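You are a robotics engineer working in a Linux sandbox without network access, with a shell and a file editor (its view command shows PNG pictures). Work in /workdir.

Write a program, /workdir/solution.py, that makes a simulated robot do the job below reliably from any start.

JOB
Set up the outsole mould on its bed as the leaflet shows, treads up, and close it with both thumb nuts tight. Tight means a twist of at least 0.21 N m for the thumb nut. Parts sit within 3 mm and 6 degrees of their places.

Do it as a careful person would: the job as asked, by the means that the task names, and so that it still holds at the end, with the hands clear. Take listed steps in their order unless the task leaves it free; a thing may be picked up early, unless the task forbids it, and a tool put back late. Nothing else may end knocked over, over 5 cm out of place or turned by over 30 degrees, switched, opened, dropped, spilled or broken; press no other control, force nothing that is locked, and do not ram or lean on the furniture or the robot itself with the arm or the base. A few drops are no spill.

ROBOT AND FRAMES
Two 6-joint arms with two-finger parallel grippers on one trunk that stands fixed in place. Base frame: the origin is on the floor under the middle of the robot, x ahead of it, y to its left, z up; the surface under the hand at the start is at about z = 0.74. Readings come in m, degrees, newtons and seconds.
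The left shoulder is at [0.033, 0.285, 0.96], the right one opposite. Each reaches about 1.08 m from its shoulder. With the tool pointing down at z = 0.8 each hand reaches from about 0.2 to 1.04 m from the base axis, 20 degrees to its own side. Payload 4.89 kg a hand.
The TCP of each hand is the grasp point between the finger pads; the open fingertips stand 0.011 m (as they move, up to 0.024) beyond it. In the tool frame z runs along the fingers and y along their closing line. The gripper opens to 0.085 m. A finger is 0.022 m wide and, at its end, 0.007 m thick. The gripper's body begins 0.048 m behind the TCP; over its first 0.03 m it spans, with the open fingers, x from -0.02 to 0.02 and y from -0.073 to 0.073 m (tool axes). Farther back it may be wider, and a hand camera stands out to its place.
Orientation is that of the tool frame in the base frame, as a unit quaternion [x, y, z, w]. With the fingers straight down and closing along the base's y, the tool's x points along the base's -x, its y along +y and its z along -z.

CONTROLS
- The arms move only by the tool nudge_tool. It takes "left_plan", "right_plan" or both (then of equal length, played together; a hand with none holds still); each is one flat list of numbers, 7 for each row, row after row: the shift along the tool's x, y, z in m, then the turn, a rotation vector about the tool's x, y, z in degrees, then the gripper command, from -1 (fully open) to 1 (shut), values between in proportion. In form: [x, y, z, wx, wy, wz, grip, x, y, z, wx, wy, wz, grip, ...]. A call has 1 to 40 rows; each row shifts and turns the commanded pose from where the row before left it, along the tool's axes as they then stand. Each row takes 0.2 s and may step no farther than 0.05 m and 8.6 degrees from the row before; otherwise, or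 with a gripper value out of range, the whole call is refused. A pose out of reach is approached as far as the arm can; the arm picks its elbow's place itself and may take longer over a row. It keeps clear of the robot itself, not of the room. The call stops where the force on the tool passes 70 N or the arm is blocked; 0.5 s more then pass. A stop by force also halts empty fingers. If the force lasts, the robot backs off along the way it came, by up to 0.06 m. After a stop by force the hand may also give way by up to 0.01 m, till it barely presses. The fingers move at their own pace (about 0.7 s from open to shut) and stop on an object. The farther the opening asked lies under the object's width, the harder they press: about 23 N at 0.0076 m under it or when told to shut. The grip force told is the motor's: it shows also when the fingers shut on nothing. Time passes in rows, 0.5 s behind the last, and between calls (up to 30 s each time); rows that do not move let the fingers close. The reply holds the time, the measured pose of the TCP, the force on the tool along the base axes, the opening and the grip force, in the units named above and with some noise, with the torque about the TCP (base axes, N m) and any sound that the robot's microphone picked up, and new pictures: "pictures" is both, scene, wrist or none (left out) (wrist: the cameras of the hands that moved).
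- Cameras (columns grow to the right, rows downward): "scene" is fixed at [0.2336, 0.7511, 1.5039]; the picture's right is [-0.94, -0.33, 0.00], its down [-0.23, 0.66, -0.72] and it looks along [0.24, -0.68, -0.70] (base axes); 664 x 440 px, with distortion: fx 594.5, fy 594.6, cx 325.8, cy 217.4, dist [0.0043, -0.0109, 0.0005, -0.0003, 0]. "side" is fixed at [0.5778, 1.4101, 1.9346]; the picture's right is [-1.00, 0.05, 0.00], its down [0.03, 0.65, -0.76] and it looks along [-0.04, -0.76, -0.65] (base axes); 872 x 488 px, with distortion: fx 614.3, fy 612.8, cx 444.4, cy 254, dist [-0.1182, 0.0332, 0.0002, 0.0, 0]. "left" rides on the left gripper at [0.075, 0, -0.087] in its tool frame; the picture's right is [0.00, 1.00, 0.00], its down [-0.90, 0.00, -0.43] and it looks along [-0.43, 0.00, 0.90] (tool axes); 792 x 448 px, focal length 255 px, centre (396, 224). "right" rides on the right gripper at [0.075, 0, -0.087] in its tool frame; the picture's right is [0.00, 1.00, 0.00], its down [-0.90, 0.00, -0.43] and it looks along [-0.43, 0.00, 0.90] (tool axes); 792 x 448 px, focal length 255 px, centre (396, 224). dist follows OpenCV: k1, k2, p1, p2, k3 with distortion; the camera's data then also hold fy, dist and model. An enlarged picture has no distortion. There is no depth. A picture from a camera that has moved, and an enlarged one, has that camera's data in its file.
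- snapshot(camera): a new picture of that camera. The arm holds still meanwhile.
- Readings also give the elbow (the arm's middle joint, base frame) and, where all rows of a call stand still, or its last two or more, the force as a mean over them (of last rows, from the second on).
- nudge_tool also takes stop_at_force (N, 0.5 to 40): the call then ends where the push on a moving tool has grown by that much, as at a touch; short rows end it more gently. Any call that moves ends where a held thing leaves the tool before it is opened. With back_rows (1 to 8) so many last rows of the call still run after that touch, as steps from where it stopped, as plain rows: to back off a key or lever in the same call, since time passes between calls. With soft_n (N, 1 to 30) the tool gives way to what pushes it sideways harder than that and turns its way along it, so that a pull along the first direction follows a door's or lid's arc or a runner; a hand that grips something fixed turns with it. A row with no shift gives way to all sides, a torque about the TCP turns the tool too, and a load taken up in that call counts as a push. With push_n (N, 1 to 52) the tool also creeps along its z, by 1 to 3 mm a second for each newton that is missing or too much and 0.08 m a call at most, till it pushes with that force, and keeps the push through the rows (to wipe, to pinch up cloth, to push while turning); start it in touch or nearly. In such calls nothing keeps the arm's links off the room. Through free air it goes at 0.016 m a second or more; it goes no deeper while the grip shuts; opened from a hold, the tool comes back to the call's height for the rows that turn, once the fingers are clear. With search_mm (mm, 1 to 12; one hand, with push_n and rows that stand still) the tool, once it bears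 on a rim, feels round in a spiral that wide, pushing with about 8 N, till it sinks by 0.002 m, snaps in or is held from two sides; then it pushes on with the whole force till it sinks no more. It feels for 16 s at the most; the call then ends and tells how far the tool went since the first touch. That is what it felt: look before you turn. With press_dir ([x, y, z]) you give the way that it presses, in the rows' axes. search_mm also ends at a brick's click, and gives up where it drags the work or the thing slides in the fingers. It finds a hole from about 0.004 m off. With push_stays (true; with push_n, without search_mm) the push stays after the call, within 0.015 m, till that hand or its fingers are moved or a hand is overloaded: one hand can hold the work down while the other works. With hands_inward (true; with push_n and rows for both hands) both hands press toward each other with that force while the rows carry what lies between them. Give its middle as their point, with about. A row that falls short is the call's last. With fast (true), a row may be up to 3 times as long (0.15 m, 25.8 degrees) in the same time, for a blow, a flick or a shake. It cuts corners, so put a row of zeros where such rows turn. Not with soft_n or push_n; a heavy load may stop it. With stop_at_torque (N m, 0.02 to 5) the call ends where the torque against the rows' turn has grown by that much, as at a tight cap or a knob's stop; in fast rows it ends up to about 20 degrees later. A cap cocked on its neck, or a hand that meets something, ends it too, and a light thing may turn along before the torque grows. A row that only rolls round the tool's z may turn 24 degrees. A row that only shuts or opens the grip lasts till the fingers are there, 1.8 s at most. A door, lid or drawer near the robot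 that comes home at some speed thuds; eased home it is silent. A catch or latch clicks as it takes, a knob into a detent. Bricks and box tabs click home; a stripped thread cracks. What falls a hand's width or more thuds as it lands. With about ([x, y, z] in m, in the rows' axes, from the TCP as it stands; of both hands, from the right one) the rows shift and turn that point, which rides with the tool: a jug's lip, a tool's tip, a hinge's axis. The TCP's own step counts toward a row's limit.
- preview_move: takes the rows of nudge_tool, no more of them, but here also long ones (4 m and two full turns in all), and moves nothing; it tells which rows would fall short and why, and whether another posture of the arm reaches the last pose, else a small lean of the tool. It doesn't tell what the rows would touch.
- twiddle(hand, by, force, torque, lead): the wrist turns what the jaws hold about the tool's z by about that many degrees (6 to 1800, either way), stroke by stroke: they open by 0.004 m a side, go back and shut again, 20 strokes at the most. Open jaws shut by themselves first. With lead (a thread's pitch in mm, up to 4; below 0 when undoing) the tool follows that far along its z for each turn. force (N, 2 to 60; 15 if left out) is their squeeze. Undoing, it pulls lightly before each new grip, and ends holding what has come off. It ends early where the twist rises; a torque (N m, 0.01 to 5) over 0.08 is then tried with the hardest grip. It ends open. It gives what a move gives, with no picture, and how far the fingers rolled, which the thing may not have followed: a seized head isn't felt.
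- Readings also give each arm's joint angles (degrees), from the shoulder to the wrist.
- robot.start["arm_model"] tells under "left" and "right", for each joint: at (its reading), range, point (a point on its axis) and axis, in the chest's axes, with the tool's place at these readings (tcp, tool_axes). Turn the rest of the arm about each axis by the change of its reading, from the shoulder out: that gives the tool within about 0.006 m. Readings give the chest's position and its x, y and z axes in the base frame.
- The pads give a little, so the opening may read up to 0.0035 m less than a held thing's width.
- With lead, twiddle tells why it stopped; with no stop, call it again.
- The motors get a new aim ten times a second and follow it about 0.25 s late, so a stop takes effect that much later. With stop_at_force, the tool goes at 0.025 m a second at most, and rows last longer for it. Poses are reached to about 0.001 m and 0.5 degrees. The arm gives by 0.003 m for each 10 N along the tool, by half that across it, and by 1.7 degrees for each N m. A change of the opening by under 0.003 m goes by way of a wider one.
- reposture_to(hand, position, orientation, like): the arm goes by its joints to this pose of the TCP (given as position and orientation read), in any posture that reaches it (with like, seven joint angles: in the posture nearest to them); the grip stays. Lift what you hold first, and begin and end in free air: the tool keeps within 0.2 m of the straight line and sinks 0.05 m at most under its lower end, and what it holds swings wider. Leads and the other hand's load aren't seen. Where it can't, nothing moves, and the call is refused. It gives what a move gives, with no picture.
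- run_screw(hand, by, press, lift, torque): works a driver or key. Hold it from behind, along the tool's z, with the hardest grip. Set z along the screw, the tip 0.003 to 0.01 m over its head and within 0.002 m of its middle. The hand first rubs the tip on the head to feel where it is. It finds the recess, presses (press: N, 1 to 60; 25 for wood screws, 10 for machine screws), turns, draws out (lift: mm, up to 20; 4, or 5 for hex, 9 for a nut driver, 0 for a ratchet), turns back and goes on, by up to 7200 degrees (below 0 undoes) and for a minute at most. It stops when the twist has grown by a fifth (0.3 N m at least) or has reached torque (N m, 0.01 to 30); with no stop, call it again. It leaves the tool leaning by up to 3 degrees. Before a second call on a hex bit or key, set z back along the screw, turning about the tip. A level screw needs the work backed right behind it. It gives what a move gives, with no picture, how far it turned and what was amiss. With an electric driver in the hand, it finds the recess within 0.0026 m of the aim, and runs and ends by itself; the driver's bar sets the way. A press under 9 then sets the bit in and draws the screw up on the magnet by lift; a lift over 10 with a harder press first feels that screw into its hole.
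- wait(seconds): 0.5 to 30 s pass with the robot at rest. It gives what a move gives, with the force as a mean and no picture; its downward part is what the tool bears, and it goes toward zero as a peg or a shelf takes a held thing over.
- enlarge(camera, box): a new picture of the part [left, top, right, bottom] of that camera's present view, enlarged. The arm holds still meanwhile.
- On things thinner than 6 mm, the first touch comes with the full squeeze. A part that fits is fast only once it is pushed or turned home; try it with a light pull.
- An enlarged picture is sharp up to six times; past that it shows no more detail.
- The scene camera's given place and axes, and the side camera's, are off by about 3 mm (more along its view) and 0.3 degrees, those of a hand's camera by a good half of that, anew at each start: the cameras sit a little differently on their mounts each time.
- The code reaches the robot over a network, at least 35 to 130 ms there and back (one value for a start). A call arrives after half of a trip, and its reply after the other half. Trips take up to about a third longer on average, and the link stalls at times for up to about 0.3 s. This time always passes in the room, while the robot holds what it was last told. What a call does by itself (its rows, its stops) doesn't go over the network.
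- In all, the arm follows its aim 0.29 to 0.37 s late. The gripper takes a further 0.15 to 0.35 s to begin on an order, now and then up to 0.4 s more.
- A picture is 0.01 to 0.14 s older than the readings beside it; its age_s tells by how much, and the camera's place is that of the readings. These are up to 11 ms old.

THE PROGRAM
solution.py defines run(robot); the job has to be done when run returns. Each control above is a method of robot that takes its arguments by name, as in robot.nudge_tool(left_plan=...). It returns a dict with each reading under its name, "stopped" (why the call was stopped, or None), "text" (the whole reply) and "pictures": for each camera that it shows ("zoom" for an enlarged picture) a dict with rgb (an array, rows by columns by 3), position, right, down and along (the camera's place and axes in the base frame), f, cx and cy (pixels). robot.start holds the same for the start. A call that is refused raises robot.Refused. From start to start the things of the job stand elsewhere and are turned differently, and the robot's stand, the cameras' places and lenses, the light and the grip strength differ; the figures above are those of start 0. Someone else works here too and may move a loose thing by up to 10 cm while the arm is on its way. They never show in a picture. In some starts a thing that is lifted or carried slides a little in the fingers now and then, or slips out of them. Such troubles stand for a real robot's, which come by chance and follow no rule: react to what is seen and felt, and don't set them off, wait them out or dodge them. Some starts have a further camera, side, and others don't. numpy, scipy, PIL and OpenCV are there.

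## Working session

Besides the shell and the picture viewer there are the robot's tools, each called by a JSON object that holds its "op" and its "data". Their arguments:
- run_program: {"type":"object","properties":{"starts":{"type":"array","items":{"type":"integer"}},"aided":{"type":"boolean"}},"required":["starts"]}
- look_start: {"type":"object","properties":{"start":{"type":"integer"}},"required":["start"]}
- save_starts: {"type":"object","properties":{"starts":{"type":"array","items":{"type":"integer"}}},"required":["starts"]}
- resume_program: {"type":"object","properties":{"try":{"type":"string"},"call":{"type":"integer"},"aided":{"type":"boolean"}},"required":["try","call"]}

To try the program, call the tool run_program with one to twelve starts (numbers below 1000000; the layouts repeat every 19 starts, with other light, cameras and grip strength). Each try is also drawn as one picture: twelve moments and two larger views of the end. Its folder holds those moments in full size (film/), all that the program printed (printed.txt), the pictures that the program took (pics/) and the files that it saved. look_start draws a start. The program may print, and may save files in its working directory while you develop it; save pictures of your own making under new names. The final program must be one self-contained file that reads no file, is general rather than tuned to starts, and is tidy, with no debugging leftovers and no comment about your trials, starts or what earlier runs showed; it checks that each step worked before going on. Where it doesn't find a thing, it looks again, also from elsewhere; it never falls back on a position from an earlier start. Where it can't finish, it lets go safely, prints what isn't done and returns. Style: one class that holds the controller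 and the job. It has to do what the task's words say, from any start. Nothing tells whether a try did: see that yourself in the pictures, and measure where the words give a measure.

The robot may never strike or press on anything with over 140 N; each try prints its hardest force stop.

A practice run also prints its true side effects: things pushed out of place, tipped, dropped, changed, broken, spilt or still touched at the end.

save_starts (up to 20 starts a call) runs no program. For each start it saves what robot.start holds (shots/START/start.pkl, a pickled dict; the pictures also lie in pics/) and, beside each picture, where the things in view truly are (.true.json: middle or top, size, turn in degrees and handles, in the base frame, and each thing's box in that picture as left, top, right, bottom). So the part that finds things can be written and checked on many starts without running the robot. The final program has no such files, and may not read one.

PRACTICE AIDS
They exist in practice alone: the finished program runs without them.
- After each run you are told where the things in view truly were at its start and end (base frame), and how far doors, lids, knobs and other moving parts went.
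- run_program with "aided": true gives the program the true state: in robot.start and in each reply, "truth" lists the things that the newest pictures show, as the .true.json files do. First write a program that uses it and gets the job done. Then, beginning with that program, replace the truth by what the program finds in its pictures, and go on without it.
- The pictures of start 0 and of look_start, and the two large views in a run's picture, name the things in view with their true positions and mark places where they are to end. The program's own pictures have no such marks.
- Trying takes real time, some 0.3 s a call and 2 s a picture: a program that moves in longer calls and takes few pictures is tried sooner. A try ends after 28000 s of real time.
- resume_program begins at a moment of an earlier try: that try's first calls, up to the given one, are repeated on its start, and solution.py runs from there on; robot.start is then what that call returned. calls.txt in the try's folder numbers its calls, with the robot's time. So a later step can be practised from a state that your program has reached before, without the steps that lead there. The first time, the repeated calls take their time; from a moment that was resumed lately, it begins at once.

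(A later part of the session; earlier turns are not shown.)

```bash
cd /workdir; cat dev/x_nut3.py; cat dev/t28.py; grep -v "joints allow" runs/015_start106/log.txt | cut -c1-330 | head -90
```

```text
def run(robot):
    j = resume_job(robot); R = j.robot
    nuts = [p for p in j.parts if p.shape is NUT]
    def true_yaw(nut):
        j.confirm(nut, nut.seat)
        T = _TRUTH[0]; T = T['things'] if isinstance(T, dict) else T
        t = min((t for t in T if t['name'] == 'thumb nut'), key=lambda t: np.linalg.norm(np.array(t['centre']) - nut.pose[:3, 3]))
        _say('   true yaw', t['yaw'], 'gap %.2f' % ((nut.pose - j.target(nut.seat))[2, 3] * 1e3))
    def tq(n=3):
        T = []
        for _ in range(n):
            j.reading = R.wait(seconds=0.5); T.append(j.reading[j.hand + '_torque'][2])
        return np.round(T, 2)
    def go(nut, roll):
        g = [g for g in j.picks(nut) if is_coaxial(g)]
        g = min(g, key=lambda g: g.cost + abs(arm_posture(g.hand, (nut.pose @ inverse(g.hold))[None])[1][0] - roll) / 30)
        j.reach(g)
    def roll(step, n, **k):
        y0 = yaw_and_lean(j.tool)[0]
        j.play([j.aim @ pose((0, 0, 1.25e-3 * step * i / 360), (0, 0, step * i)) for i in range(1, n + 1)], **k)
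        _say('  roll', step, n, k, 'went %.1f' % (y0 - yaw_and_lean(j.tool)[0]), j.reading['stopped'], j.reading[j.hand + '_torque'], tq(), 'w %.1f' % (j.width * 1e3))
        return j.reading['stopped']
    for nut in nuts:
        go(nut, 0); _say('run down', j.twist(850, torque=0.35)); true_yaw(nut)
    a, b = nuts
    for k in range(6):
        go(a, -60); j.set_opening(0); _say('A', k, tq())
        roll(4, 30, stop_at_torque=0.3)
        j.release(); true_yaw(a)
    for k in range(7):
        go(b, 0); r = j.twist(360, torque=0.35, force=60); _say('B', k, r, [l for l in _file_tail()]); true_yaw(b)
    for nut in nuts:
        go(nut, 60); j.set_opening(0); _say('C', tq())
        for k in range(10):
            roll(-1.5, 1)
        j.release(); true_yaw(nut)
    go(a, 0); j.set_opening(0); _say('D', tq())
    for k in range(20):
        roll(2, 1)
    j.release(); true_yaw(a)
    dump(j)
def _file_tail():
    return [l[-90:] for l in open('log.txt').read().split('\n') if 'twidd' in l][-1:]
from util import *
import sys,re
for run in sys.argv[1:]:
    d=pickle.load(open(f'/workdir/runs/{run}/log.pkl','rb')); V=d['views']
    L=open(f'/workdir/runs/{run}/log.txt').read().split('\n')
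    print(run); out={1:[],-1:[]}
    for i,l in enumerate(L):
        m=re.search(r'#(\d+) t=(\d+) twidd (.) .*?<\[ *([-\d.]+) +([-\d.]+) +([-\d.]+) *\]',l)
        if not m: continue
        n=int(m[1]); p=np.array([float(m[k]) for k in (4,5,6)])/1e3
        def tr(vs):
            for v in vs:
                if v['truth']:
                    T=v['truth'][0]; T=T['things'] if isinstance(T,dict) else T
                    c=[t for t in T if t['name']=='thumb nut' and np.linalg.norm(np.array(t['centre'][:2])-p[:2])<0.01]
                    if c: return c[0]
        a=tr([v for v in V if v['call']<n][::-1]); b=tr([v for v in V if v['call']>n])
        r=re.search(r'rolled: ([-\d.]+).*strokes: (\d+)',L[i+1])
        why=l.split(']')[-1].strip()
        out[1 if (inverse(d['bed'])@pose(p))[0,3]>0 else -1].append('%s%d/%s:%s%s'%(m[3],float(r[1]),r[2],'%d'%((a['yaw']-b['yaw']+20)%360-20) if a and b else '?','!' if 'asked' in why else '('+why+')' if why else ''))
    for k in out: print('  ',' '.join(out[k]))
 reach {part=thumb nut<[570.  118.2 795.3] [ -0.   0. -90.]> hand=left width=0.0294 hold=<[ 0.  -0.  29.8] [75.  0.  0.]> cost=0.7497}
  #1 t=798 nudge l 26  -> <[568.9 120.6 857.4] [-15.2  -0.1  -0.2]> w=45.2 g=0 F=[0.0, 0.13, -0.06] T=[-0.02, -0.04, -0.03] 
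  #2 view0
  #3 t=801 nudge l 11 {'stop_at_force': 4} -> <[569.3 117.5 825.2] [-15.2  -0.1  -0.2]> w=45.2 g=0 F=[-0.18, -0.1, 0.02] T=[-0.03, 0.04, -0.05] 
 SEEN thumb nut 0.95 <[570.1 118.  795.3] [ -0.   0. -90.]>
 twist 850 torque=0.3500
  #4 t=856 twidd l 0 {'by': 850, 'lead': 1.25, 'torque': 0.35} -> <[570.  117.9 822.8] [-145.2    0.5    0.2]> w=44.9 g=0 F=[-0.05, -0.04, -0.26] T=[-0.02, 0.03, 0.0] 
     TEXT ['fingers rolled: 850.0', 'strokes: 6']
  release
   #5 t=858 nudge l 2  -> <[570.  117.9 822.8] [-145.2    0.5    0.2]> w=54.9 g=0 F=[-0.13, -0.04, -0.12] T=[0.03, 0.02, 0.03] 
   #6 t=860 nudge l 7  -> <[570.8 117.7 856. ] [-145.2    0.5    0.2]> w=54.9 g=0 F=[0.42, 0.18, -0.17] T=[-0.01, 0.02, -0.01] 
 = twist [850.0000, 0.0000] 
 confirm thumb nut<[570.1 118.  795.3] [ -0.   0. -90.]> thumb nut<[-118.    0.   52.] [0. 0. 0.]>
  #7 t=862 nudge l 7  -> <[570.4  46.5 913.4] [-145.2    0.     0.3]> w=85.0 g=0 F=[-0.03, -0.17, 0.23] T=[-0.01, 0.01, 0.0] 
  #8 view1
  #9 t=864 nudge l 7  -> <[504.2 145.9 914.3] [-145.2   -0.1    0.2]> w=85.0 g=0 F=[-0.36, 0.11, -0.09] T=[0.0, -0.03, -0.01] 
  #10 view2
  sits thumb nut<[570.1 118.  795.3] [ -0.   0. -90.]> thumb nut<[-118.    0.   52.] [0. 0. 0.]> [view1, view2]
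  SITS thumb nut 0.83 [-0.02  0.13  1.07] [ 0.06 -0.09 -0.  ]
  = sits True 
 reach {part=thumb nut<[ 569.9 -117.8  795.4] [ -0.   0. -90.]> hand=left width=0.0294 hold=<[ 0.  -0.  29.8] [60.  0.  0.]> cost=0.7228}
  #11 t=870 nudge l 19  -> <[ 570.3 -118.5  859. ] [-30.   -0.1  -0.2]> w=46.0 g=0 F=[-0.21, 0.02, 0.54] T=[0.0, -0.01, 0.01] 
  #12 view3
  #13 t=873 nudge l 11 {'stop_at_force': 4} -> <[ 570.1 -118.6  824.9] [-30.   -0.1  -0.2]> w=46.0 g=0 F=[-0.03, -0.55, -0.03] T=[0.02, 0.01, 0.02] 
 SEEN thumb nut 0.93 <[ 570.2 -118.1  795.4] [ -0.   0. -90.]>
 twist 850 torque=0.3500
  #14 t=928 twidd l 0 {'by': 850, 'lead': 1.25, 'torque': 0.35} -> <[ 570.  -118.1  822.6] [-159.7    0.2    0.7]> w=44.9 g=0 F=[0.26, 0.15, -0.04] T=[0.04, 0.0, 0.03] 
     TEXT ['fingers rolled: 850.0', 'strokes: 6']
  release
   #15 t=929 nudge l 2  -> <[ 570.  -118.1  822.6] [-159.7    0.2    0.7]> w=54.9 g=0 F=[-0.38, 0.29, -0.09] T=[-0.01, 0.01, 0.0] 
   #16 t=932 nudge l 7  -> <[ 568.6 -118.   855.7] [-159.7    0.2    0.7]> w=54.9 g=0 F=[0.14, -0.15, -0.12] T=[-0.01, 0.02, 0.01] 
 = twist [850.0000, 0.0000] 
 confirm thumb nut<[ 570.2 -118.1  795.4] [ -0.   0. -90.]> thumb nut<[118.   0.  52.] [0. 0. 0.]>
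  #17 t=934 nudge l 7  -> <[ 551.7 -187.4  915.1] [-159.6   -0.2   -0.2]> w=84.6 g=0 F=[-0.05, -0.35, -0.04] T=[-0.04, -0.01, -0.03] 
  #18 view4
  #19 t=936 nudge l 7  -> <[512.9 -75.7 911.5] [-159.6   -0.2   -0.2]> w=84.6 g=0 F=[-0.24, 0.11, 0.08] T=[-0.01, 0.0, 0.01] 
  #20 view5
  sits thumb nut<[ 570.2 -118.1  795.4] [ -0.   0. -90.]> thumb nut<[118.   0.  52.] [0. 0. 0.]> [view4, view5]
  SITS thumb nut 0.86 [-0.33  0.09  0.44] [-0.15  0.68 -0.  ]
  = sits True 
 reach {part=thumb nut<[569.8 118.2 793. ] [  0.   0. -90.]> hand=left width=0.0294 hold=<[ 0.  -0.  29.8] [75.  0.  0.]> cost=1.4438}
  #21 t=942 nudge l 23  -> <[570.  118.7 857.7] [-15.2   0.1  -0. ]> w=45.9 g=0 F=[0.26, 0.19, 0.0] T=[0.02, -0.02, 0.03] 
  #22 view6
  #23 t=946 nudge l 12 {'stop_at_force': 4} -> <[570.6 118.6 821.7] [-15.2   0.1  -0. ]> w=45.9 g=0 F=[0.19, 0.14, -0.13] T=[0.0, -0.02, 0.01] 
 SEEN thumb nut 0.91 <[569.5 117.9 793. ] [ -0.   0. -90.]>
 #24 t=947 nudge l 2  -> <[570.3 118.  821.9] [-15.2  -0.2   0. ]> w=29.3 g=40 F=[-0.62, -1.89, 0.42] T=[0.14, 0.01, -0.08] 
 #25 t=948 wait l 0 {'seconds': 0.5} -> <[570.3 118.  821.9] [-15.2  -0.2   0. ]> w=29.3 g=41 F=[-0.69, -3.18, 0.23] T=[0.06, -0.02, -0.03] 
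 #26 t=949 wait l 0 {'seconds': 0.5} -> <[570.3 118.  821.9] [-15.2  -0.2   0. ]> w=29.3 g=40 F=[-0.57, -3.26, 0.55] T=[0.07, 0.03, 0.01] 
 #27 t=950 wait l 0 {'seconds': 0.5} -> <[570.3 118.  821.9] [-15.2  -0.2   0. ]> w=29.3 g=40 F=[-0.63, -3.01, 0.38] T=[0.11, 0.01, -0.02] 
 #28 t=957 nudge l 30 {'stop_at_torque': 0.3} -> <[569.5 117.7 821.5] [-135.1   -0.1    0.3]> w=29.3 g=40 F=[-3.5, 0.7, -0.7] T=[0.09, 0.21, 0.01] 
 #29 t=958 wait l 0 {'seconds': 0.5} -> <[569.6 117.7 821.5] [-135.1   -0.1    0.3]> w=29.3 g=40 F=[-3.36, 1.23, 0.0] T=[0.09, 0.23, 0.01] 
 #30 t=959 wait l 0 {'seconds': 0.5} -> <[569.6 117.7 821.5] [-135.1   -0.     0.4]> w=29.3 g=40 F=[-3.07, 1.12, -0.31] T=[0.13, 0.25, -0.02] 
 #31 t=960 wait l 0 {'seconds': 0.5} -> <[569.6 117.7 821.5] [-135.2   -0.     0.4]> w=29.3 g=40 F=[-2.95, 0.7, -0.19] T=[0.14, 0.26, -0.07] 
 release
  #32 t=962 nudge l 2  -> <[570.5 117.3 822.7] [-135.2   -0.2   -0.2]> w=39.2 g=0 F=[-0.65, 0.2, -0.52] T=[0.01, -0.04, 0.02] 
  #33 t=964 nudge l 8  -> <[569.8 118.  859. ] [-135.2   -0.2   -0.2]> w=39.2 g=0 F=[-0.42, -0.06, 0.17] T=[-0.03, -0.03, -0.01] 
 confirm thumb nut<[569.5 117.9 793. ] [ -0.   0. -90.]> thumb nut<[-118.    0.   52.] [0. 0. 0.]>
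  #34 t=966 nudge l 7  -> <[584.4  46.8 916.2] [-135.2    0.     0.3]> w=85.3 g=0 F=[-0.03, -0.07, 0.16] T=[-0.04, 0.01, -0.03] 
  #35 view7
  #36 t=969 nudge l 8  -> <[498.9 132.9 911.1] [-135.2    0.     0.3]> w=85.3 g=0 F=[0.01, 0.12, -0.27] T=[-0.01, 0.01, -0.02] 
  #37 view8
  sits thumb nut<[569.5 117.9 793. ] [ -0.   0. -90.]> thumb nut<[-118.    0.   52.] [0. 0. 0.]> [view7, view8]
  SITS thumb nut 0.85 [-0.04  0.08  0.63] [-0.11  0.15 -0.  ]
  = sits True 
 reach {part=thumb nut<[569.8 118.2 792.5] [  0.   0. -90.]> hand=left width=0.0294 hold=<[ 0.  -0.  29.8] [75.  0.  0.]> cost=1.5761}
  #38 t=975 nudge l 20  -> <[570.4 118.7 858.9] [-15.2   0.1  -0.1]> w=45.2 g=0 F=[-0.26, 0.0, 0.01] T=[0.0, -0.03, 0.02] 
  #39 view9
  #40 t=978 nudge l 12 {'stop_at_force': 4} -> <[569.8 117.  822.7] [-14.7   0.1  -0. ]> w=45.2 g=0 F=[0.06, -0.13, -0.11] T=[-0.01, 0.02, -0.01] 
 SEEN thumb nut 0.92 <[569.6 117.9 792.5] [ -0.   0. -90.]>
 #41 t=980 nudge l 2  -> <[570.3 117.9 822.9] [-14.6   0.1  -0. ]> w=29.9 g=40 F=[0.45, 2.23, -0.03] T=[0.2, -0.04, -0.01] 
 #42 t=981 wait l 0 {'seconds': 0.5} -> <[570.3 117.9 822.9] [-14.6   0.1  -0. ]> w=29.9 g=40 F=[0.53, 3.83, 0.3] T=[0.17, -0.06, -0.02] 
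 #43 t=982 wait l 0 {'seconds': 0.5} -> <[570.3 117.9 822.9] [-14.6   0.1  -0. ]> w=29.9 g=40 F=[0.77, 3.71, 0.38] T=[0.21, -0.05, -0.06] 
 #44 t=983 wait l 0 {'seconds': 0.5} -> <[570.3 117.9 822.9] [-14.6   0.1  -0. ]> w=29.9 g=40 F=[0.81, 3.57, 0.15] T=[0.2, -0.06, -0.01] 
 #45 t=990 nudge l 30 {'stop_at_torque': 0.3} -> <[569.9 117.8 822.5] [-134.5    0.1   -0.2]> w=29.9 g=40 F=[0.0, 3.6, 1.8] T=[-0.03, 0.01, 0.02] 
 #46 t=991 wait l 0 {'seconds': 0.5} -> <[569.8 117.8 822.5] [-134.6    0.1   -0.2]> w=29.9 g=40 F=[0.36, 3.45, 2.84] T=[-0.02, -0.02, 0.02] 
 #47 t=992 wait l 0 {'seconds': 0.5} -> <[569.8 117.8 822.5] [-134.6    0.1   -0.2]> w=29.9 g=40 F=[0.34, 3.3, 2.8] T=[0.01, -0.03, 0.03] 
 #48 t=993 wait l 0 {'seconds': 0.5} -> <[569.8 117.8 822.5] [-134.6    0.1   -0.2]> w=29.9 g=40 F=[0.5, 4.07, 2.69] T=[-0.04, -0.02, 0.03] 
 release
  #49 t=995 nudge l 2  -> <[569.8 117.8 822.5] [-134.6    0.1   -0.2]> w=40.0 g=0 F=[-0.04, 0.04, 0.29] T=[0.0, -0.01, 0.02] 
  #50 t=997 nudge l 8  -> <[569.9 117.1 859.2] [-134.6    0.1   -0.2]> w=40.0 g=0 F=[-0.19, 0.04, -0.37] T=[0.0, -0.03, -0.01] 
 confirm thumb nut<[569.6 117.9 792.5] [ -0.   0. -90.]> thumb nut<[-118.    0.   52.] [0. 0. 0.]>
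  #51 t=999 nudge l 7  -> <[585.5  48.2 914.3] [-134.7   -0.2   -0.1]> w=84.8 g=0 F=[-0.16, -0.22, 0.01] T=[0.02, -0.02, -0.01] 
  #52 view10
  #53 t=1001 nudge l 8  -> <[499.5 131.6 914. ] [-134.7   -0.2   -0.1]> w=84.8 g=0 F=[-0.24, 0.11, -0.07] T=[0.0, 0.0, 0.03] 
  #54 view11
  sits thumb nut<[569.6 117.9 792.5] [ -0.   0. -90.]> thumb nut<[-118.    0.   52.] [0. 0. 0.]> [view10, view11]
  SITS thumb nut 0.85 [-0.15  0.19  0.22] [-0.28  0.26 -0.  ]
  = sits True 
 reach {part=thumb nut<[570.  118.3 792.1] [  0.   0. -90.]> hand=left width=0.0294 hold=<[ 0.  -0.  29.8] [75.  0.  0.]> cost=1.7010}
  #55 t=1007 nudge l 19  -> <[569.5 119.6 857.1] [-15.1   0.    0.2]> w=46.0 g=0 F=[0.03, 0.23, -0.42] T=[0.02, 0.01, 0.03] 
```

```bash
cd /workdir/dev; PYTHONPATH=.:$PYTHONPATH python3 t28.py 014_start100 014_start101 014_start102 014_start104 014_start105 014_start106 014_start107 016_start103 016_start110 016_start114 2>&1 | cut -c1-400 | head -80; cat t21.py; cat t23.py; cat mkcases.py
```

```text
014_start100
   r1050/7:336 r881/7:155 r180/3:180 r150/4:82! r46/2:0! r180/6:1 r180/7:0 r42/2:0!
   r1050/7:328 r877/7:158 r180/3:180 r180/3:75 r180/3:1 r0/2:0! r0/2:0!
014_start101
   l1050/7:329 l830/6:106 l180/3:179 l123/3:136! l100/3:1! l180/6:1 l106/3:1! l100/3:0! l49/2:0!
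   r1050/7:331 l908/7:191 l180/3:180 l55/2:40! l9/2:1! l9/2:1! l9/2:0! l9/2:0!
014_start102
   r1050/7:328 r905/7:185 r180/3:181 r150/4:49! r180/4:1 r180/5:1 r151/6:1! r180/5:1 r151/5:1! r180/4:1 r180/5:0 r180/4:1 r180/4:0 r180/4:1 r180/4:0 r180/5:1 r180/6:0 r180/6:1 r180/4:0 r180/5:0 r152/6:0! r180/4:1 r16/2:0! r16/2:0! r152/6:0! r151/6:0! r180/6:1 r151/6:0! r19/2:0! r180/5:0 r180/6:1 r65/2:0! r19/2:0! r151/5:0! r180/5:0 r180/4:1 r19/2:0! r20/2:0! r180/5:0 r180/4:0 r180/5:0 r151/6:0! r1
   r1050/7:332 l799/6:79 l180/3:182 l180/3:152 l0/2:0! l180/4:1 l180/4:1 l1/2:0! l0/2:0! l180/4:0 l152/5:1! l151/6:1! l180/4:0 l41/2:0! l180/4:1 l180/5:0 l180/4:1 l180/4:0 l180/4:1 l180/4:0 l180/4:0 l180/6:1 l180/4:0 l180/4:1 l180/4:0 l8/2:0! l180/5:0 l151/5:1! l180/6:0 l180/4:0 l180/5:1 l180/4:0 l180/4:0 l152/6:0! l180/5:0 l180/5:1 l180/6:0 l180/5:0 l180/6:0 l51/2:0! l180/5:1 l180/4:0 l180/6:0 l1
014_start104
   r1050/7:320 r922/7:196 r180/3:180 r180/3:47 r180/5:2 r0/2:0!
   r1050/7:331 r977/7:258 r180/3:159 r151/5:1! r8/2:0!
014_start105
   r1050/7:331 r895/7:180 r180/3:180 r66/2:51! r8/2:2!
   r1050/7:321 r872/7:146 r301/4:303! r20/2:0! r39/2:0!
014_start106
   l1060/7:-20 l867/6:147 l243/3:243 l9/2:11!
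   l1050/7:329 l831/6:111 l322/3:321 l20/2:0!
014_start107
   r1050/7:322 r928/7:203 r180/3:181 r150/4:36! r180/3:1 r91/3:0! r91/3:0! r91/3:1! r91/3:0! l180/4:1 l167/4:0! l167/4:1! l180/4:0 l46/2:0! l180/5:1 l168/4:0! l180/5:1 r180/3:0 r180/4:1 r180/3:0 r0/2:0! r180/4:1 r0/2:0! r180/4:0 r0/2:0! l104/3:0! l103/3:0! l180/4:1 l180/4:1 l180/4:0 l103/3:0! l103/3:0! l97/3:0! r0/2:0! r0/2:0! r180/4:0 r0/2:0!
   l1050/7:329 r882/7:167 r180/3:180 r180/3:70 r180/3:0 r180/3:1 r180/5:0 r180/4:1 r180/4:0 l180/4:0 l180/4:1 l180/4:0 l180/4:0 l180/4:1 l180/4:0 l180/4:1 l180/4:0 r66/2:0! r20/2:0! r180/3:1 r180/6:0 r180/3:0 r180/3:0 r180/3:0 r180/4:1 l180/4:0 l180/4:0 l180/4:0 l180/4:1 l180/4:0 l180/5:0 l180/5:0 l180/4:1 r180/3:0 r180/3:0 r180/4:0 r161/5:0! r46/2:0!
016_start103
   r1050/7:328 r870/6:150 r422/8:265! r720/6:2 r691/6:2 r720/7:1 r691/6:1 r8/2:0! r512/7:2 l489/5:0! l720/6:1 l488/5:1! l478/7:0 l720/6:1 l280/5:0! l669/7:1! l701/6:0 r248/5:0! r512/7:1 r568/7:1 r512/7:1 r374/7:0! r568/7:1 r691/6:1 r201/5:0! l720/7:0 l701/6:1 l720/7:1 l428/6:0! l583/9:0! l701/6:0 l701/6:1 l377/8:0! r589/8:0 r194/5:0! r451/9:0! r375/8:0! r19/2:1! r374/7:1! r512/7:1 r199/4:0! l701/6
   l1050/7:321 r947/7:227 r720/6:222 r720/6:0 r720/6:0 r590/8:0 r720/6:0 r691/7:0 r720/6:0 l48/2:0! l571/7:0 l298/4:0! l571/7:0 l200/5:0! l512/7:0 l720/7:0 l571/7:0 r590/8:0 r567/6:0 r720/6:1 r720/6:0 r364/7:0! r720/6:0 r516/8:0 r567/6:0 l598/8:0! l410/8:0 l590/7:0 l691/7:0 l720/6:0 l200/5:0! l590/9:0 l589/9:0 r720/6:0 r720/6:0 r417/5:0! r720/6:1 r720/6:0 r720/6:0 r720/6:0 r720/6:0 l691/7:0 l263/4
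016_start110
   r1050/7:329 r874/7:149 r274/4:268! r61/3:0!
   r1040/7:308 r870/6:154 r290/4:312! r241/8:0! r61/3:0!
016_start114
   r1050/7:337 r856/6:131 r284/4:280! r19/2:2!
   r1050/7:335 r870/6:145 r273/4:295! r8/2:0!
from util import *
import sys
files=sorted(glob.glob('/tmp/cases/%s*.pkl'%(sys.argv[2] if len(sys.argv)>2 else '')))
for f in files[int(sys.argv[1])::2]:
    j,sh,tr,sv,hv=case(f)
    close=[v for v in hv if v.f>700]
    for i in range(0,len(close)-2,3):
        vs=close[i:i+3]
        A=np.zeros((3,3));b=np.zeros(3)
        for v in vs:
            r=unit(v.camera[:3,:3]@np.r_[((396,224)-v.centre)/v.f,1]);P=np.eye(3)-np.outer(r,r);A+=P;b+=P@v.camera[:3,3]
        c=np.linalg.solve(A,b)
        if not 0.73<c[2]<0.84: continue
        t0=time.time()
        gs=j.lying_near(vs,sh,c,0.025,2)+[raised(j.target(s),h) for s in SEATS for h in np.arange(0,s.entry,0.004) if s.shape is sh and not j.is_filled(s) and np.linalg.norm(middle(sh,j.target(s))-c)<0.03]
        if not gs: continue
        b=j.best_find(vs,sh,gs)
        ds=[np.linalg.norm(middle(sh,b.pose)-t['centre']) for t in tr]; k=np.argmin(ds)
        seen=min(np.linalg.norm(c-t['centre']) for t in tr)<0.025
        lab='TRUE ' if ds[k]<0.003 and min(abs(lean_of(b.pose)-tr[k]['tilt']),abs(180-lean_of(b.pose)-tr[k]['tilt']) if sh is PIN else 99)<8 else 'WRONG' if seen else 'false'
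        print(lab,f[-14:-4],sh.name,'%.2f'%b.score,np.round(middle(sh,b.pose)*1e3),'%.0f'%lean_of(b.pose),tr[k]['tilt'],'%.1f'%(time.time()-t0),flush=True)
"""dry run of fetch for fallen parts with a perfect robot"""
from util import *
import sys,os
rng=np.random.default_rng(int(sys.argv[1]))
if not os.path.exists('/tmp/states.pkl'):
    S=[]
    for run in R13:
        d=pickle.load(open(f'/workdir/runs/{run}/log.pkl','rb')); S+=[(run,s) for s in d['states'] if s['step']=='fill' and len(s['parts'])==14]
    pickle.dump(S,open('/tmp/states.pkl','wb'))
S=pickle.load(open('/tmp/states.pkl','rb'))
class Dry(MouldSetter):
    @property
    def tool(s): return getattr(s,'_t',{}).get(s.hand,tool_pose(WAITING_PLACE*(1,SIDE[s.hand],1)))
    @property
    def width(s): return s.grasp.width if s.grasp else s._w if s.opening==0 else s.opening
    def play(s,path,**o):
        s._t[s.hand]=s.aim=path[-1]
        if s.grasp: s.grasp.part.pose=s.aim@s.grasp.hold
        return True
    def feel(s,goal,force,step=0.005): return s.play([raised(goal,0.006) if step<0.003 and force!=4 else goal])
    def look_at(s,p): return None
    def is_still_there(s,p,v): return True
    def check_hold(s): return 0
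    def pick(s,g): s._w=g.width-0.001; s.n+=1; s.leans.append(round(180-lean_of(g.part.pose@inverse(g.hold)))); super().pick(g)
    def twist(s,*a,**k): s.release()
res=Counter(); t00=time.time()
while time.time()-t00<float(sys.argv[2]):
    run,s=S[rng.integers(len(S))]
    j=restore(s); j.__class__=Dry; j._t={}; j.aim=j.tool; j.n=0; j.leans=[]
    seat=next(x for x in SEATS if not j.is_filled(x)); sh=seat.shape
    if not sh.round and rng.random()<0.9: continue
    part=next(p for p in j.parts if p.shape is sh and p.seat is None)
    if any(lean_of(p.pose)>2 or p.seat is None and p.pose[2,3]>0.76 for p in j.parts): continue
    t=rng.random()*1.1; spot=part.pose[:3,3]*(1-t)+j.target(seat)[:3,3]*t+rng.normal(0,0.03,3); spot[2]=0
    R=rests(sh); k=rng.integers(len(R))
    if sh.round and k==0 and rng.random()<0.7: continue
    m=pose(spot,(0,0,rng.uniform(0,360)))@R[k]
    if sh is BUTTON and rng.random()<0.4: m=reversed_ends(sh,m)
    if np.abs(apply(inverse(j.bed),spot)[0])>0.53: continue
    th=j.obstacles('left',part); m2=settled(sh,m,th)
    if angle_between(m2[:3,2],m[:3,2])>(1 if sh.round else 20): continue
    part.pose=m2; m0=m2; kind='%s %d %s'%(sh.name,round(lean_of(m)),'table' if apply(m2,sh.hull)[:,2].min()<0.743 else 'on')
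    t0=time.time()
    try: j.fetch([part],seat); out='ok'
    except RuntimeError as e:
        out=str(e); nm='/tmp/fail_%s_%d.pkl'%(sys.argv[1],sum(res.values())); pickle.dump((s,m0),open(nm,'wb')); out+=' '+nm
    res[kind,out=='ok']+=1
    if out!='ok' or time.time()-t0>15: print(kind,run[4:],s['call'],np.round(apply(inverse(j.bed),middle(sh,m0))*1e3),(inverse(j.bed)@m0)[:2,2],out,j.leans,'%.0fs'%(time.time()-t0),flush=True)
for k in sorted({k for k,_ in res}): print('SUM',k,res[k,True],res[k,False])
from util import *
import sys,os
os.makedirs('/tmp/cases',exist_ok=True)
for run in sys.argv[1:]:
    d,V=load(run); S=d['states']
    for v in V: del v.rgb
    for i,s in enumerate(S):
        if s['step']=='survey' and i>0:
            end=S[i+1]['call'] if i+1<len(S) else 1e9
            vs=[v for v in V if s['call']<v.call<=end]
            name=s['last'][0]; sh=SH[name]
            T={}
            for v in vs:
                for t in things(v): T[(t['name'],tuple(np.round(np.array(t['centre'])*300)))]=t
            known=[(n,p,k) for n,p,k in s['parts'] if k is not None or any(np.linalg.norm(np.array(t['centre'])-middle(SH[n],p))<(0.004 if SH[n].round else 0.008) and t['name']==TN.get(n,n) and t['tilt']<3 for t in T.values())]
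            # the last handled part is the one sought
            known=[(n,p,k) for n,p,k in known if not (n==name and k is None and apart(p,s['last'][1])<1e-6)]
            tr=[t for t in T.values() if t['name']==TN.get(name,name) and all(np.linalg.norm(np.array(t['centre'])-middle(SH[n],p))>0.008 for n,p,k in known if TN.get(n,n)==t['name'])]
            hv=[v for v in vs if 'hunt' in v.by[:4]]; sv=[v for v in vs if 'hunt' not in v.by[:4]]
            if not hv: continue
            for v in vs: v.parts=None
            pickle.dump(dict(state={**s,'parts':known},name=name,truth=tr,survey=sv,hunt=hv),open('/tmp/cases/%s_%04d.pkl'%(run,s['call']),'wb'))
            print(run,s['call'],name,len(sv),len(hv),[(t['centre'],t['tilt']) for t in tr])
```

```bash
cd /workdir; cut -c1-260 runs/015_start106/printed.txt | head -100; grep -n "twidd" runs/016_start103/log.txt | cut -c1-330 | sed -n 1,16p; grep -o " g=[0-9]*" runs/016_start103/log.txt | sort | uniq -c | sort -rn | head -5
```

```text
run down (850.0, 0.0)
   true yaw 157.0 gap 1.07
run down (850.0, 0.0)
   true yaw 5.0 gap 0.44
A 0 [-0.03  0.01 -0.02]
  roll 4 30 {'stop_at_torque': 0.3} went 119.9 None [0.09, 0.21, 0.01] [ 0.01 -0.02 -0.07] w 29.3
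   true yaw 38.0 gap 0.63
A 1 [-0.02 -0.06 -0.01]
  roll 4 30 {'stop_at_torque': 0.3} went 119.9 None [-0.03, 0.01, 0.02] [0.02 0.03 0.03] w 29.9
   true yaw -82.0 gap 0.22
A 2 [ 0.03 -0.01  0.02]
  roll 4 30 {'stop_at_torque': 0.3} went 63.0 stopped in row 17 (left hand): the torque grew by the amount asked; the commanded pose is now the measured one [0.0, 0.02, 0.01] [ 0.04 -0.01  0.1 ] w 29.3
   true yaw -146.0 gap 0.17
A 3 [-0.01 -0.01  0.02]
  roll 4 30 {'stop_at_torque': 0.3} went 1.7 stopped in row 3 (left hand): the torque grew by the amount asked; the commanded pose is now the measured one [0.05, -0.01, -0.19] [-0.08  0.08  0.05] w 29.5
   true yaw -149.0 gap 0.39
A 4 [0.02 0.1  0.03]
  roll 4 30 {'stop_at_torque': 0.3} went 1.4 stopped in row 2 (left hand): the torque grew by the amount asked; the commanded pose is now the measured one [-0.01, 0.03, -0.15] [0.01 0.18 0.19] w 29.2
   true yaw -153.0 gap 0.29
A 5 [0.11 0.19 0.24]
  roll 4 30 {'stop_at_torque': 0.3} went 5.2 stopped in row 3 (left hand): the torque grew by the amount asked; the commanded pose is now the measured one [-0.01, 0.03, -0.09] [0.1  0.27 0.24] w 29.2
   true yaw -159.0 gap 0.30
B 0 (253.0, 0.35) ['.07, -0.01, 0.01] T=[0.02, -0.05, 0.0] the twist at the wrist rose to the torque asked for']
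   true yaw 96.0 gap 0.30
B 1 (16.0, 0.35) ['.02, 0.25, 0.02] T=[0.03, 0.03, -0.01] the twist at the wrist rose to the torque asked for']
   true yaw 96.0 gap 0.34
B 2 (16.0, 0.35) ['.16, 0.01, -0.09] T=[-0.02, 0.0, 0.01] the twist at the wrist rose to the torque asked for']
   true yaw 96.0 gap 0.43
B 3 (17.0, 0.35) ['0.06, 0.0, -0.1] T=[0.0, -0.02, -0.04] the twist at the wrist rose to the torque asked for']
   true yaw 96.0 gap -0.00
B 4 (16.0, 0.35) ['-0.13, -0.07, 0.16] T=[0.04, 0.0, 0.0] the twist at the wrist rose to the torque asked for']
   true yaw 96.0 gap -0.00
B 5 (16.0, 0.35) ['05, -0.11, 0.05] T=[0.0, -0.03, -0.01] the twist at the wrist rose to the torque asked for']
   true yaw 96.0 gap 0.36
B 6 (16.0, 0.35) ['.18, -0.23, 0.08] T=[0.0, -0.01, 0.03] the twist at the wrist rose to the torque asked for']
   true yaw 96.0 gap 0.38
C [ 0.11 -0.05  0.  ]
  roll -1.5 1 {} went -0.5 None [-0.16, 0.07, -0.3] [-0.15 -0.18 -0.21] w 28.3
  roll -1.5 1 {} went -0.9 None [-0.22, 0.05, -0.43] [-0.09 -0.17 -0.3 ] w 28.8
  roll -1.5 1 {} went -0.9 None [0.12, 0.1, -0.57] [-0.29 -0.21 -0.09] w 28.8
  roll -1.5 1 {} went -0.8 None [-0.31, 0.03, -0.6] [-0.4  -0.5  -0.39] w 28.8
  roll -1.5 1 {} went -0.8 None [-0.04, 0.0, -0.68] [-0.61 -0.35 -0.35] w 29.3
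  roll -1.5 1 {} went -0.9 None [-0.09, 0.03, -0.62] [-0.56 -0.37 -0.24] w 29.3
  roll -1.5 1 {} went -1.0 None [-0.08, 0.03, -0.55] [-0.41 -0.38 -0.25] w 29.3
  roll -1.5 1 {} went -1.0 None [-0.01, 0.03, -0.57] [-0.34 -0.05 -0.35] w 29.4
  roll -1.5 1 {} went -1.1 None [0.05, 0.09, -0.51] [-0.14 -0.31 -0.06] w 29.4
  roll -1.5 1 {} went -0.7 None [-0.15, 0.05, -0.47] [-0.46 -0.12 -0.25] w 29.4
   true yaw -154.0 gap 0.30
C [-0.05 -0.03  0.06]
  roll -1.5 1 {} went -0.8 None [-0.1, 0.11, -0.3] [-0.21 -0.06 -0.02] w 29.7
  roll -1.5 1 {} went -0.7 None [-0.16, 0.0, -0.27] [-0.12 -0.08  0.08] w 29.7
  roll -1.5 1 {} went -1.2 None [-0.01, -0.03, -0.22] [-0.15 -0.01  0.09] w 29.7
  roll -1.5 1 {} went -0.7 None [-0.23, 0.08, -0.18] [-0.04  0.08 -0.02] w 29.7
  roll -1.5 1 {} went -1.4 None [-0.12, 0.11, -0.18] [-0.17 -0.06  0.1 ] w 29.6
  roll -1.5 1 {} went -1.2 None [0.02, 0.04, -0.2] [-0.04  0.    0.13] w 29.6
  roll -1.5 1 {} went -1.0 None [0.06, 0.0, -0.12] [-0.09  0.04  0.02] w 29.6
  roll -1.5 1 {} went -0.9 None [0.01, 0.0, -0.14] [0.02 0.04 0.12] w 29.6
  roll -1.5 1 {} went -1.6 None [0.14, -0.06, 0.03] [0.12 0.13 0.09] w 29.2
  roll -1.5 1 {} went -0.8 None [0.01, -0.02, -0.08] [0.06 0.11 0.11] w 29.2
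   true yaw 98.0 gap 0.13
D [0.35 0.41 0.4 ]
  roll 2 1 {} went 1.0 None [0.02, -0.06, 0.53] [0.35 0.32 0.32] w 29.1
  roll 2 1 {} went 1.6 None [0.02, -0.01, 0.48] [0.26 0.32 0.41] w 29.5
  roll 2 1 {} went 1.6 None [-0.09, 0.1, 0.47] [0.2  0.17 0.32] w 29.5
  roll 2 1 {} went 1.4 None [0.03, 0.04, 0.5] [0.38 0.3  0.19] w 29.5
  roll 2 1 {} went 1.9 None [-0.11, 0.1, 0.4] [0.28 0.31 0.28] w 30.0
  roll 2 1 {} went 1.3 None [0.13, -0.09, 0.43] [0.33 0.03 0.03] w 30.0
  roll 2 1 {} went 1.4 None [0.08, -0.04, 0.35] [0.08 0.1  0.12] w 30.0
  roll 2 1 {} went 1.6 None [-0.07, 0.09, 0.24] [ 0.21 -0.03  0.03] w 30.0
  roll 2 1 {} went 1.8 None [-0.1, 0.02, 0.24] [ 0.22  0.11 -0.04] w 30.0
  roll 2 1 {} went 1.7 None [0.03, 0.02, 0.2] [ 0.09 -0.01 -0.1 ] w 29.8
  roll 2 1 {} went 1.2 None [-0.06, 0.05, 0.14] [ 0.11 -0.08 -0.19] w 29.8
  roll 2 1 {} went 1.7 None [0.01, -0.05, 0.15] [ 0.07 -0.23 -0.11] w 29.3
  roll 2 1 {} went 1.6 None [0.31, -0.13, -0.02] [ 0.03 -0.24 -0.29] w 29.3
  roll 2 1 {} went 1.5 None [0.15, -0.07, 0.02] [-0.26 -0.09 -0.32] w 28.6
  roll 2 1 {} went 1.2 None [0.12, -0.02, 0.15] [-0.03  0.   -0.06] w 28.6
  roll 2 1 {} went 1.3 None [-0.08, 0.01, 0.34] [0.33 0.12 0.31] w 28.4
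  roll 2 1 {} went 1.1 None [0.02, -0.16, 0.5] [0.32 0.29 0.36] w 28.7
  roll 2 1 {} went 1.5 None [0.07, 0.01, 0.68] [0.44 0.36 0.39] w 29.3
  roll 2 1 {} went 1.2 None [0.1, 0.02, 0.62] [0.46 0.3  0.25] w 29.3
  roll 2 1 {} went 1.4 None [0.09, -0.08, 0.5] [0.41 0.37 0.29] w 29.5
   true yaw -155.0 gap 0.04
1281:       #496 t=1099 twidd l 0 {'by': 1080, 'lead': 1.25} -> <[569.6 118.  827.6] [-165.4   -0.4    1. ]> w=44.7 g=0 F=[-0.14, 0.02, 0.07] T=[-0.02, -0.01, 0.0] 
1487:       #585 t=1369 twidd r 0 {'by': 1080, 'lead': 1.25} -> <[ 569.7 -118.   826.3] [-134.1    0.3   -0.7]> w=44.6 g=0 F=[-0.02, 0.04, 0.13] T=[-0.01, 0.01, 0.03] 
1516:      #595 t=1458 twidd r 0 {'by': np.float64(947.4113947982927), 'lead': 1.25, 'torque': 0.4, 'force': 60} -> <[569.7 117.8 823.7] [-17.7   0.3   0.9]> w=45.2 g=0 F=[0.12, -0.18, -0.16] T=[0.0, -0.02, 0.01] 
1542:      #605 t=1533 twidd r 0 {'by': np.float64(970.4794894665396), 'lead': 1.25, 'torque': 0.4, 'force': 60} -> <[ 570.  -118.   823.8] [-135.7    0.3   -0. ]> w=45.6 g=0 F=[-0.05, 0.02, 0.03] T=[0.0, 0.01, 0.02] 
1568:      #615 t=1612 twidd r 0 {'by': 720, 'lead': 1.25, 'torque': 0.4, 'force': 60} -> <[569.3 118.6 821.8] [31.4  0.2 -0.4]> w=44.8 g=0 F=[0.36, -0.34, 0.03] T=[0.01, -0.01, 0.01] 
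1594:      #625 t=1695 twidd r 0 {'by': 720, 'lead': 1.25, 'torque': 0.4, 'force': 60} -> <[ 569.2 -117.6  820.7] [-21.7  -0.5  -0.8]> w=45.1 g=0 F=[0.04, 0.2, 0.14] T=[0.01, 0.02, 0.01] the twist at the wrist rose to the torque asked for
1620:      #635 t=1775 twidd r 0 {'by': 720, 'lead': 1.25, 'torque': 0.4, 'force': 60} -> <[570.7 118.9 822.3] [33.  -0.1 -0.1]> w=43.9 g=0 F=[0.17, -0.19, -0.24] T=[-0.01, -0.01, 0.03] 
1646:      #645 t=1853 twidd r 0 {'by': 720, 'lead': 1.25, 'torque': 0.4, 'force': 60} -> <[ 571.1 -117.7  821.6] [19.  -0.2  0.3]> w=43.5 g=0 F=[0.02, -0.02, -0.01] T=[0.0, 0.0, 0.01] 
1672:      #655 t=1933 twidd r 0 {'by': 720, 'lead': 1.25, 'torque': 0.4, 'force': 60} -> <[570.3 118.2 822.5] [33.6 -0.6  0.7]> w=44.1 g=0 F=[0.06, 0.04, 0.05] T=[0.0, -0.02, -0.03] 
1698:      #665 t=2008 twidd r 0 {'by': 720, 'lead': 1.25, 'torque': 0.4, 'force': 60} -> <[ 570.1 -117.7  820.8] [-136.     0.7   -0.6]> w=42.8 g=0 F=[0.2, 0.18, 0.11] T=[0.03, 0.0, -0.01] 
1724:      #675 t=2096 twidd r 0 {'by': 720, 'lead': 1.25, 'torque': 0.4, 'force': 60} -> <[570.4 117.8 821.9] [-37.7   0.2   0.5]> w=44.1 g=0 F=[-0.15, -0.19, -0.02] T=[-0.01, -0.01, 0.02] 
1750:      #685 t=2181 twidd r 0 {'by': 720, 'lead': 1.25, 'torque': 0.4, 'force': 60} -> <[ 570.5 -118.   821.9] [13.2 -0.2 -0.3]> w=44.1 g=0 F=[0.14, -0.02, 0.1] T=[-0.01, 0.01, -0.02] 
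1776:      #695 t=2260 twidd r 0 {'by': 720, 'lead': 1.25, 'torque': 0.4, 'force': 60} -> <[570.1 118.  821.5] [33.7  0.2 -0.4]> w=43.9 g=0 F=[0.21, 0.33, 0.21] T=[-0.02, 0.03, 0.0] 
1802:      #705 t=2335 twidd r 0 {'by': 720, 'lead': 1.25, 'torque': 0.4, 'force': 60} -> <[ 569.8 -118.   820.8] [-139.3   -0.     0.4]> w=44.5 g=0 F=[0.01, -0.04, 0.31] T=[-0.01, 0.01, 0.03] 
1828:      #715 t=2416 twidd r 0 {'by': 720, 'lead': 1.25, 'torque': 0.4, 'force': 60} -> <[570.4 116.3 821.4] [-139.6    0.1    0.3]> w=43.5 g=0 F=[-0.54, 0.68, 0.11] T=[-0.05, 0.0, -0.01] 
1854:      #725 t=2448 twidd r 0 {'by': 720, 'lead': 1.25, 'torque': 0.4, 'force': 60} -> <[ 568.8 -118.1  822.5] [ 5.5 -0.1 -0. ]> w=44.7 g=0 F=[-0.02, 0.17, -0.01] T=[0.02, -0.01, 0.0] the twist at the wrist rose to the torque asked for
   1149  g=0
     88  g=27
     33  g=26
      2  g=22
      1  g=21
```

```bash
cd /workdir; for f in runs/01[346]_*/log.txt; do echo "$f: $(grep -h "SAID\|DROP" $f | sed 's/^ *//; s/<.*//; s/SAID Looking again: the //' | uniq -c | tr '\n' ';' | tr -s ' ' | cut -c1-600)"; done; ls /tmp/cases | wc -l; ls /tmp/cases13 | wc -l
```

```text
runs/013_start1/log.txt:  2 heel insert slipped out of the fingers.; 2 size button cannot be set down as it is held.; 1 lid slipped out of the fingers.; 1 sprue bush slipped out of the fingers.; 1 thumb nut slipped out of the fingers.; 1 thumb nut does not sit in its place.; 5 SAID Looking again: there is no way to grip the thumb nut.; 1 SAID Stopping: there is no way to grip the thumb nut.; 1 SAID Not done: the thumb nut is not in its place.;
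runs/013_start10/log.txt:  1 size button is not between the fingers.; 1 guide pin does not sit in its place.; 1 thumb nut does not sit in its place.; 1 thumb nut does not run down its stud.; 1 thumb nut does not sit in its place.; 1 thumb nut does not go down into its place.; 2 thumb nut does not sit in its place.; 1 SAID Stopping: the thumb nut does not sit in its place.; 1 SAID Not done: the thumb nut is not in its place.;
runs/013_start13/log.txt:  1 arch insert is not between the fingers.; 1 guide pin does not sit in its place.; 1 SAID The mould is set up and closed.;
runs/013_start15/log.txt:  1 heel insert cannot be set down as it is held.; 1 guide pin does not sit in its place.; 3 guide pin does not go down into its place.; 2 guide pin is no longer where it was.; 1 SAID Stopping: there is no way to grip the guide pin.; 1 SAID Not done: the guide pin is not in its place; the guide pin is not in its place; the blue side ring is not in its place; the yellow side ring is not in its place; the lid is not in its place; the sprue bush is not in its place; the thumb nut is not in its place; the thumb nut is not in its place.;
runs/013_start17/log.txt:  4 SAID Looking again: there is no way to grip the guide pin.; 1 sprue bush slipped out of the fingers.; 1 sprue bush cannot be set down as it is held.; 1 thumb nut slipped out of the fingers.; 1 SAID Looking again: there is no way to grip the thumb nut.; 2 thumb nut does not sit in its place.; 1 SAID Looking again: there is no free way for the hand.; 1 thumb nut does not sit in its place.; 1 SAID Looking again: there is no way to grip the thumb nut.; 1 SAID Stopping: there is no way to grip the thumb nut.; 1 SAID Not done: the thumb nut is not in its place.;
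runs/013_start2/log.txt:  1 arch insert is not between the fingers.; 1 thumb nut does not sit in its place.; 1 thumb nut does not run down its stud.; 1 thumb nut does not sit in its place.; 3 SAID Looking again: there is no way to grip the thumb nut.; 1 SAID Stopping: there is no way to grip the thumb nut.; 1 SAID Not done: the thumb nut is not in its place.;
runs/013_start4/log.txt:  1 SAID The mould is set up and closed.;
runs/013_start7/log.txt:  1 toe insert cannot be set down as it is held.; 1 thumb nut does not run down its stud.; 1 thumb nut does not sit in its place.; 4 SAID Looking again: there is no way to grip the thumb nut.; 1 SAID Stopping: there is no way to grip the thumb nut.; 1 SAID Not done: the thumb nut is not in its place.;
runs/014_start100/log.txt:  1 SAID The mould is set up and closed.;
runs/014_start101/log.txt:  1 thumb nut slipped out of the fingers.; 1 SAID The mould is set up and closed.;
runs/014_start102/log.txt:  5 thumb nuts do not get tight.; 1 SAID The mould is set up and closed.;
runs/014_start103/log.txt:  1 heel insert slipped out of the fingers.; 1 SAID Stopping: index 0 is out of bounds for axis 0 with size 0.; 1 SAID Not done: the heel insert is not in its place; the toe insert is not in its place; the arch insert is not in its place; the size button is not in its place; the guide pin is not in its place; the guide pin is not in its place; the guide pin is not in its place; the guide pin is not in its place; the blue side ring is not in its place; the yellow side ring is not in its place; the lid is not in its place; the sprue bush is not in its place; the thumb nut is not in its place; the
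runs/014_start104/log.txt:  1 SAID The mould is set up and closed.;
runs/014_start105/log.txt:  1 SAID The mould is set up and closed.;
runs/014_start106/log.txt:  1 SAID The mould is set up and closed.;
runs/014_start107/log.txt:  1 size button slipped out of the fingers.; 1 guide pin slipped out of the fingers.; 4 thumb nuts do not get tight.; 1 SAID The mould is set up and closed.;
runs/016_start103/log.txt:  1 guide pin does not go down into its place.; 1 guide pin slipped out of the fingers.; 1 lid slipped out of the fingers.; 1 DROP thumb nut ; 1 thumb nut slipped out of the fingers.; 6 thumb nuts do not get tight.; 1 SAID Stopping: the thumb nuts do not get tight.; 1 SAID Not done: the thumb nuts are not tight.;
runs/016_start108/log.txt:  1 DROP toe insert ; 1 toe insert slipped out of the fingers.; 5 SAID Looking again: there is no way to grip the toe insert.; 1 SAID Stopping: there is no way to grip the toe insert.; 1 SAID Not done: the toe insert is not in its place; the arch insert is not in its place; the size button is not in its place; the guide pin is not in its place; the guide pin is not in its place; the guide pin is not in its place; the guide pin is not in its place; the blue side ring is not in its place; the yellow side ring is not in its place; the lid is not in its place; the sprue bush is not in its place; th
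runs/016_start109/log.txt:  1 DROP heel insert ; 1 heel insert slipped out of the fingers.; 1 arch insert slipped out of the fingers.; 5 arch insert was not found.; 1 SAID Stopping: the arch insert was not found.; 1 SAID Not done: the arch insert is not in its place; the size button is not in its place; the guide pin is not in its place; the guide pin is not in its place; the guide pin is not in its place; the guide pin is not in its place; the blue side ring is not in its place; the yellow side ring is not in its place; the lid is not in its place; the sprue bush is not in its place; the thumb nut is not in its place; 
runs/016_start110/log.txt:  1 size button is not between the fingers.; 1 DROP size button ; 1 size button slipped out of the fingers.; 1 SAID The mould is set up and closed.;
runs/016_start111/log.txt:  1 DROP heel insert ; 1 heel insert slipped out of the fingers.; 5 heel insert was not found.; 1 SAID Stopping: the heel insert was not found.; 1 SAID Not done: the heel insert is not in its place; the toe insert is not in its place; the arch insert is not in its place; the size button is not in its place; the guide pin is not in its place; the guide pin is not in its place; the guide pin is not in its place; the guide pin is not in its place; the blue side ring is not in its place; the yellow side ring is not in its place; the lid is not in its place; the sprue bush is not in its place; the t
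runs/016_start112/log.txt:  1 heel insert is not between the fingers.; 1 DROP arch insert ; 1 arch insert slipped out of the fingers.; 1 arch insert is not between the fingers.; 1 DROP size button ; 1 size button slipped out of the fingers.; 5 SAID Looking again: there is no way to grip the size button.; 1 SAID Stopping: there is no way to grip the size button.; 1 SAID Not done: the size button is not in its place; the guide pin is not in its place; the guide pin is not in its place; the guide pin is not in its place; the guide pin is not in its place; the blue side ring is not in its place; the yellow side ring is not 
runs/016_start113/log.txt:  2 heel insert slipped out of the fingers.; 1 DROP guide pin ; 1 guide pin slipped out of the fingers.; 1 DROP yellow side ring ; 1 yellow side ring slipped out of the fingers.; 1 DROP sprue bush ; 1 sprue bush slipped out of the fingers.; 1 DROP thumb nut ; 1 thumb nut slipped out of the fingers.; 5 SAID Looking again: there is no way to grip the thumb nut.; 1 SAID Stopping: there is no way to grip the thumb nut.; 1 SAID Not done: the thumb nut is not in its place; the thumb nut is not in its place; the thumb nuts are not tight.;
runs/016_start114/log.txt:  1 DROP toe insert ; 1 toe insert slipped out of the fingers.; 1 DROP arch insert ; 1 arch insert slipped out of the fingers.; 1 DROP size button ; 1 size button slipped out of the fingers.; 1 DROP sprue bush ; 1 sprue bush slipped out of the fingers.; 1 SAID The mould is set up and closed.;
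38
41
```

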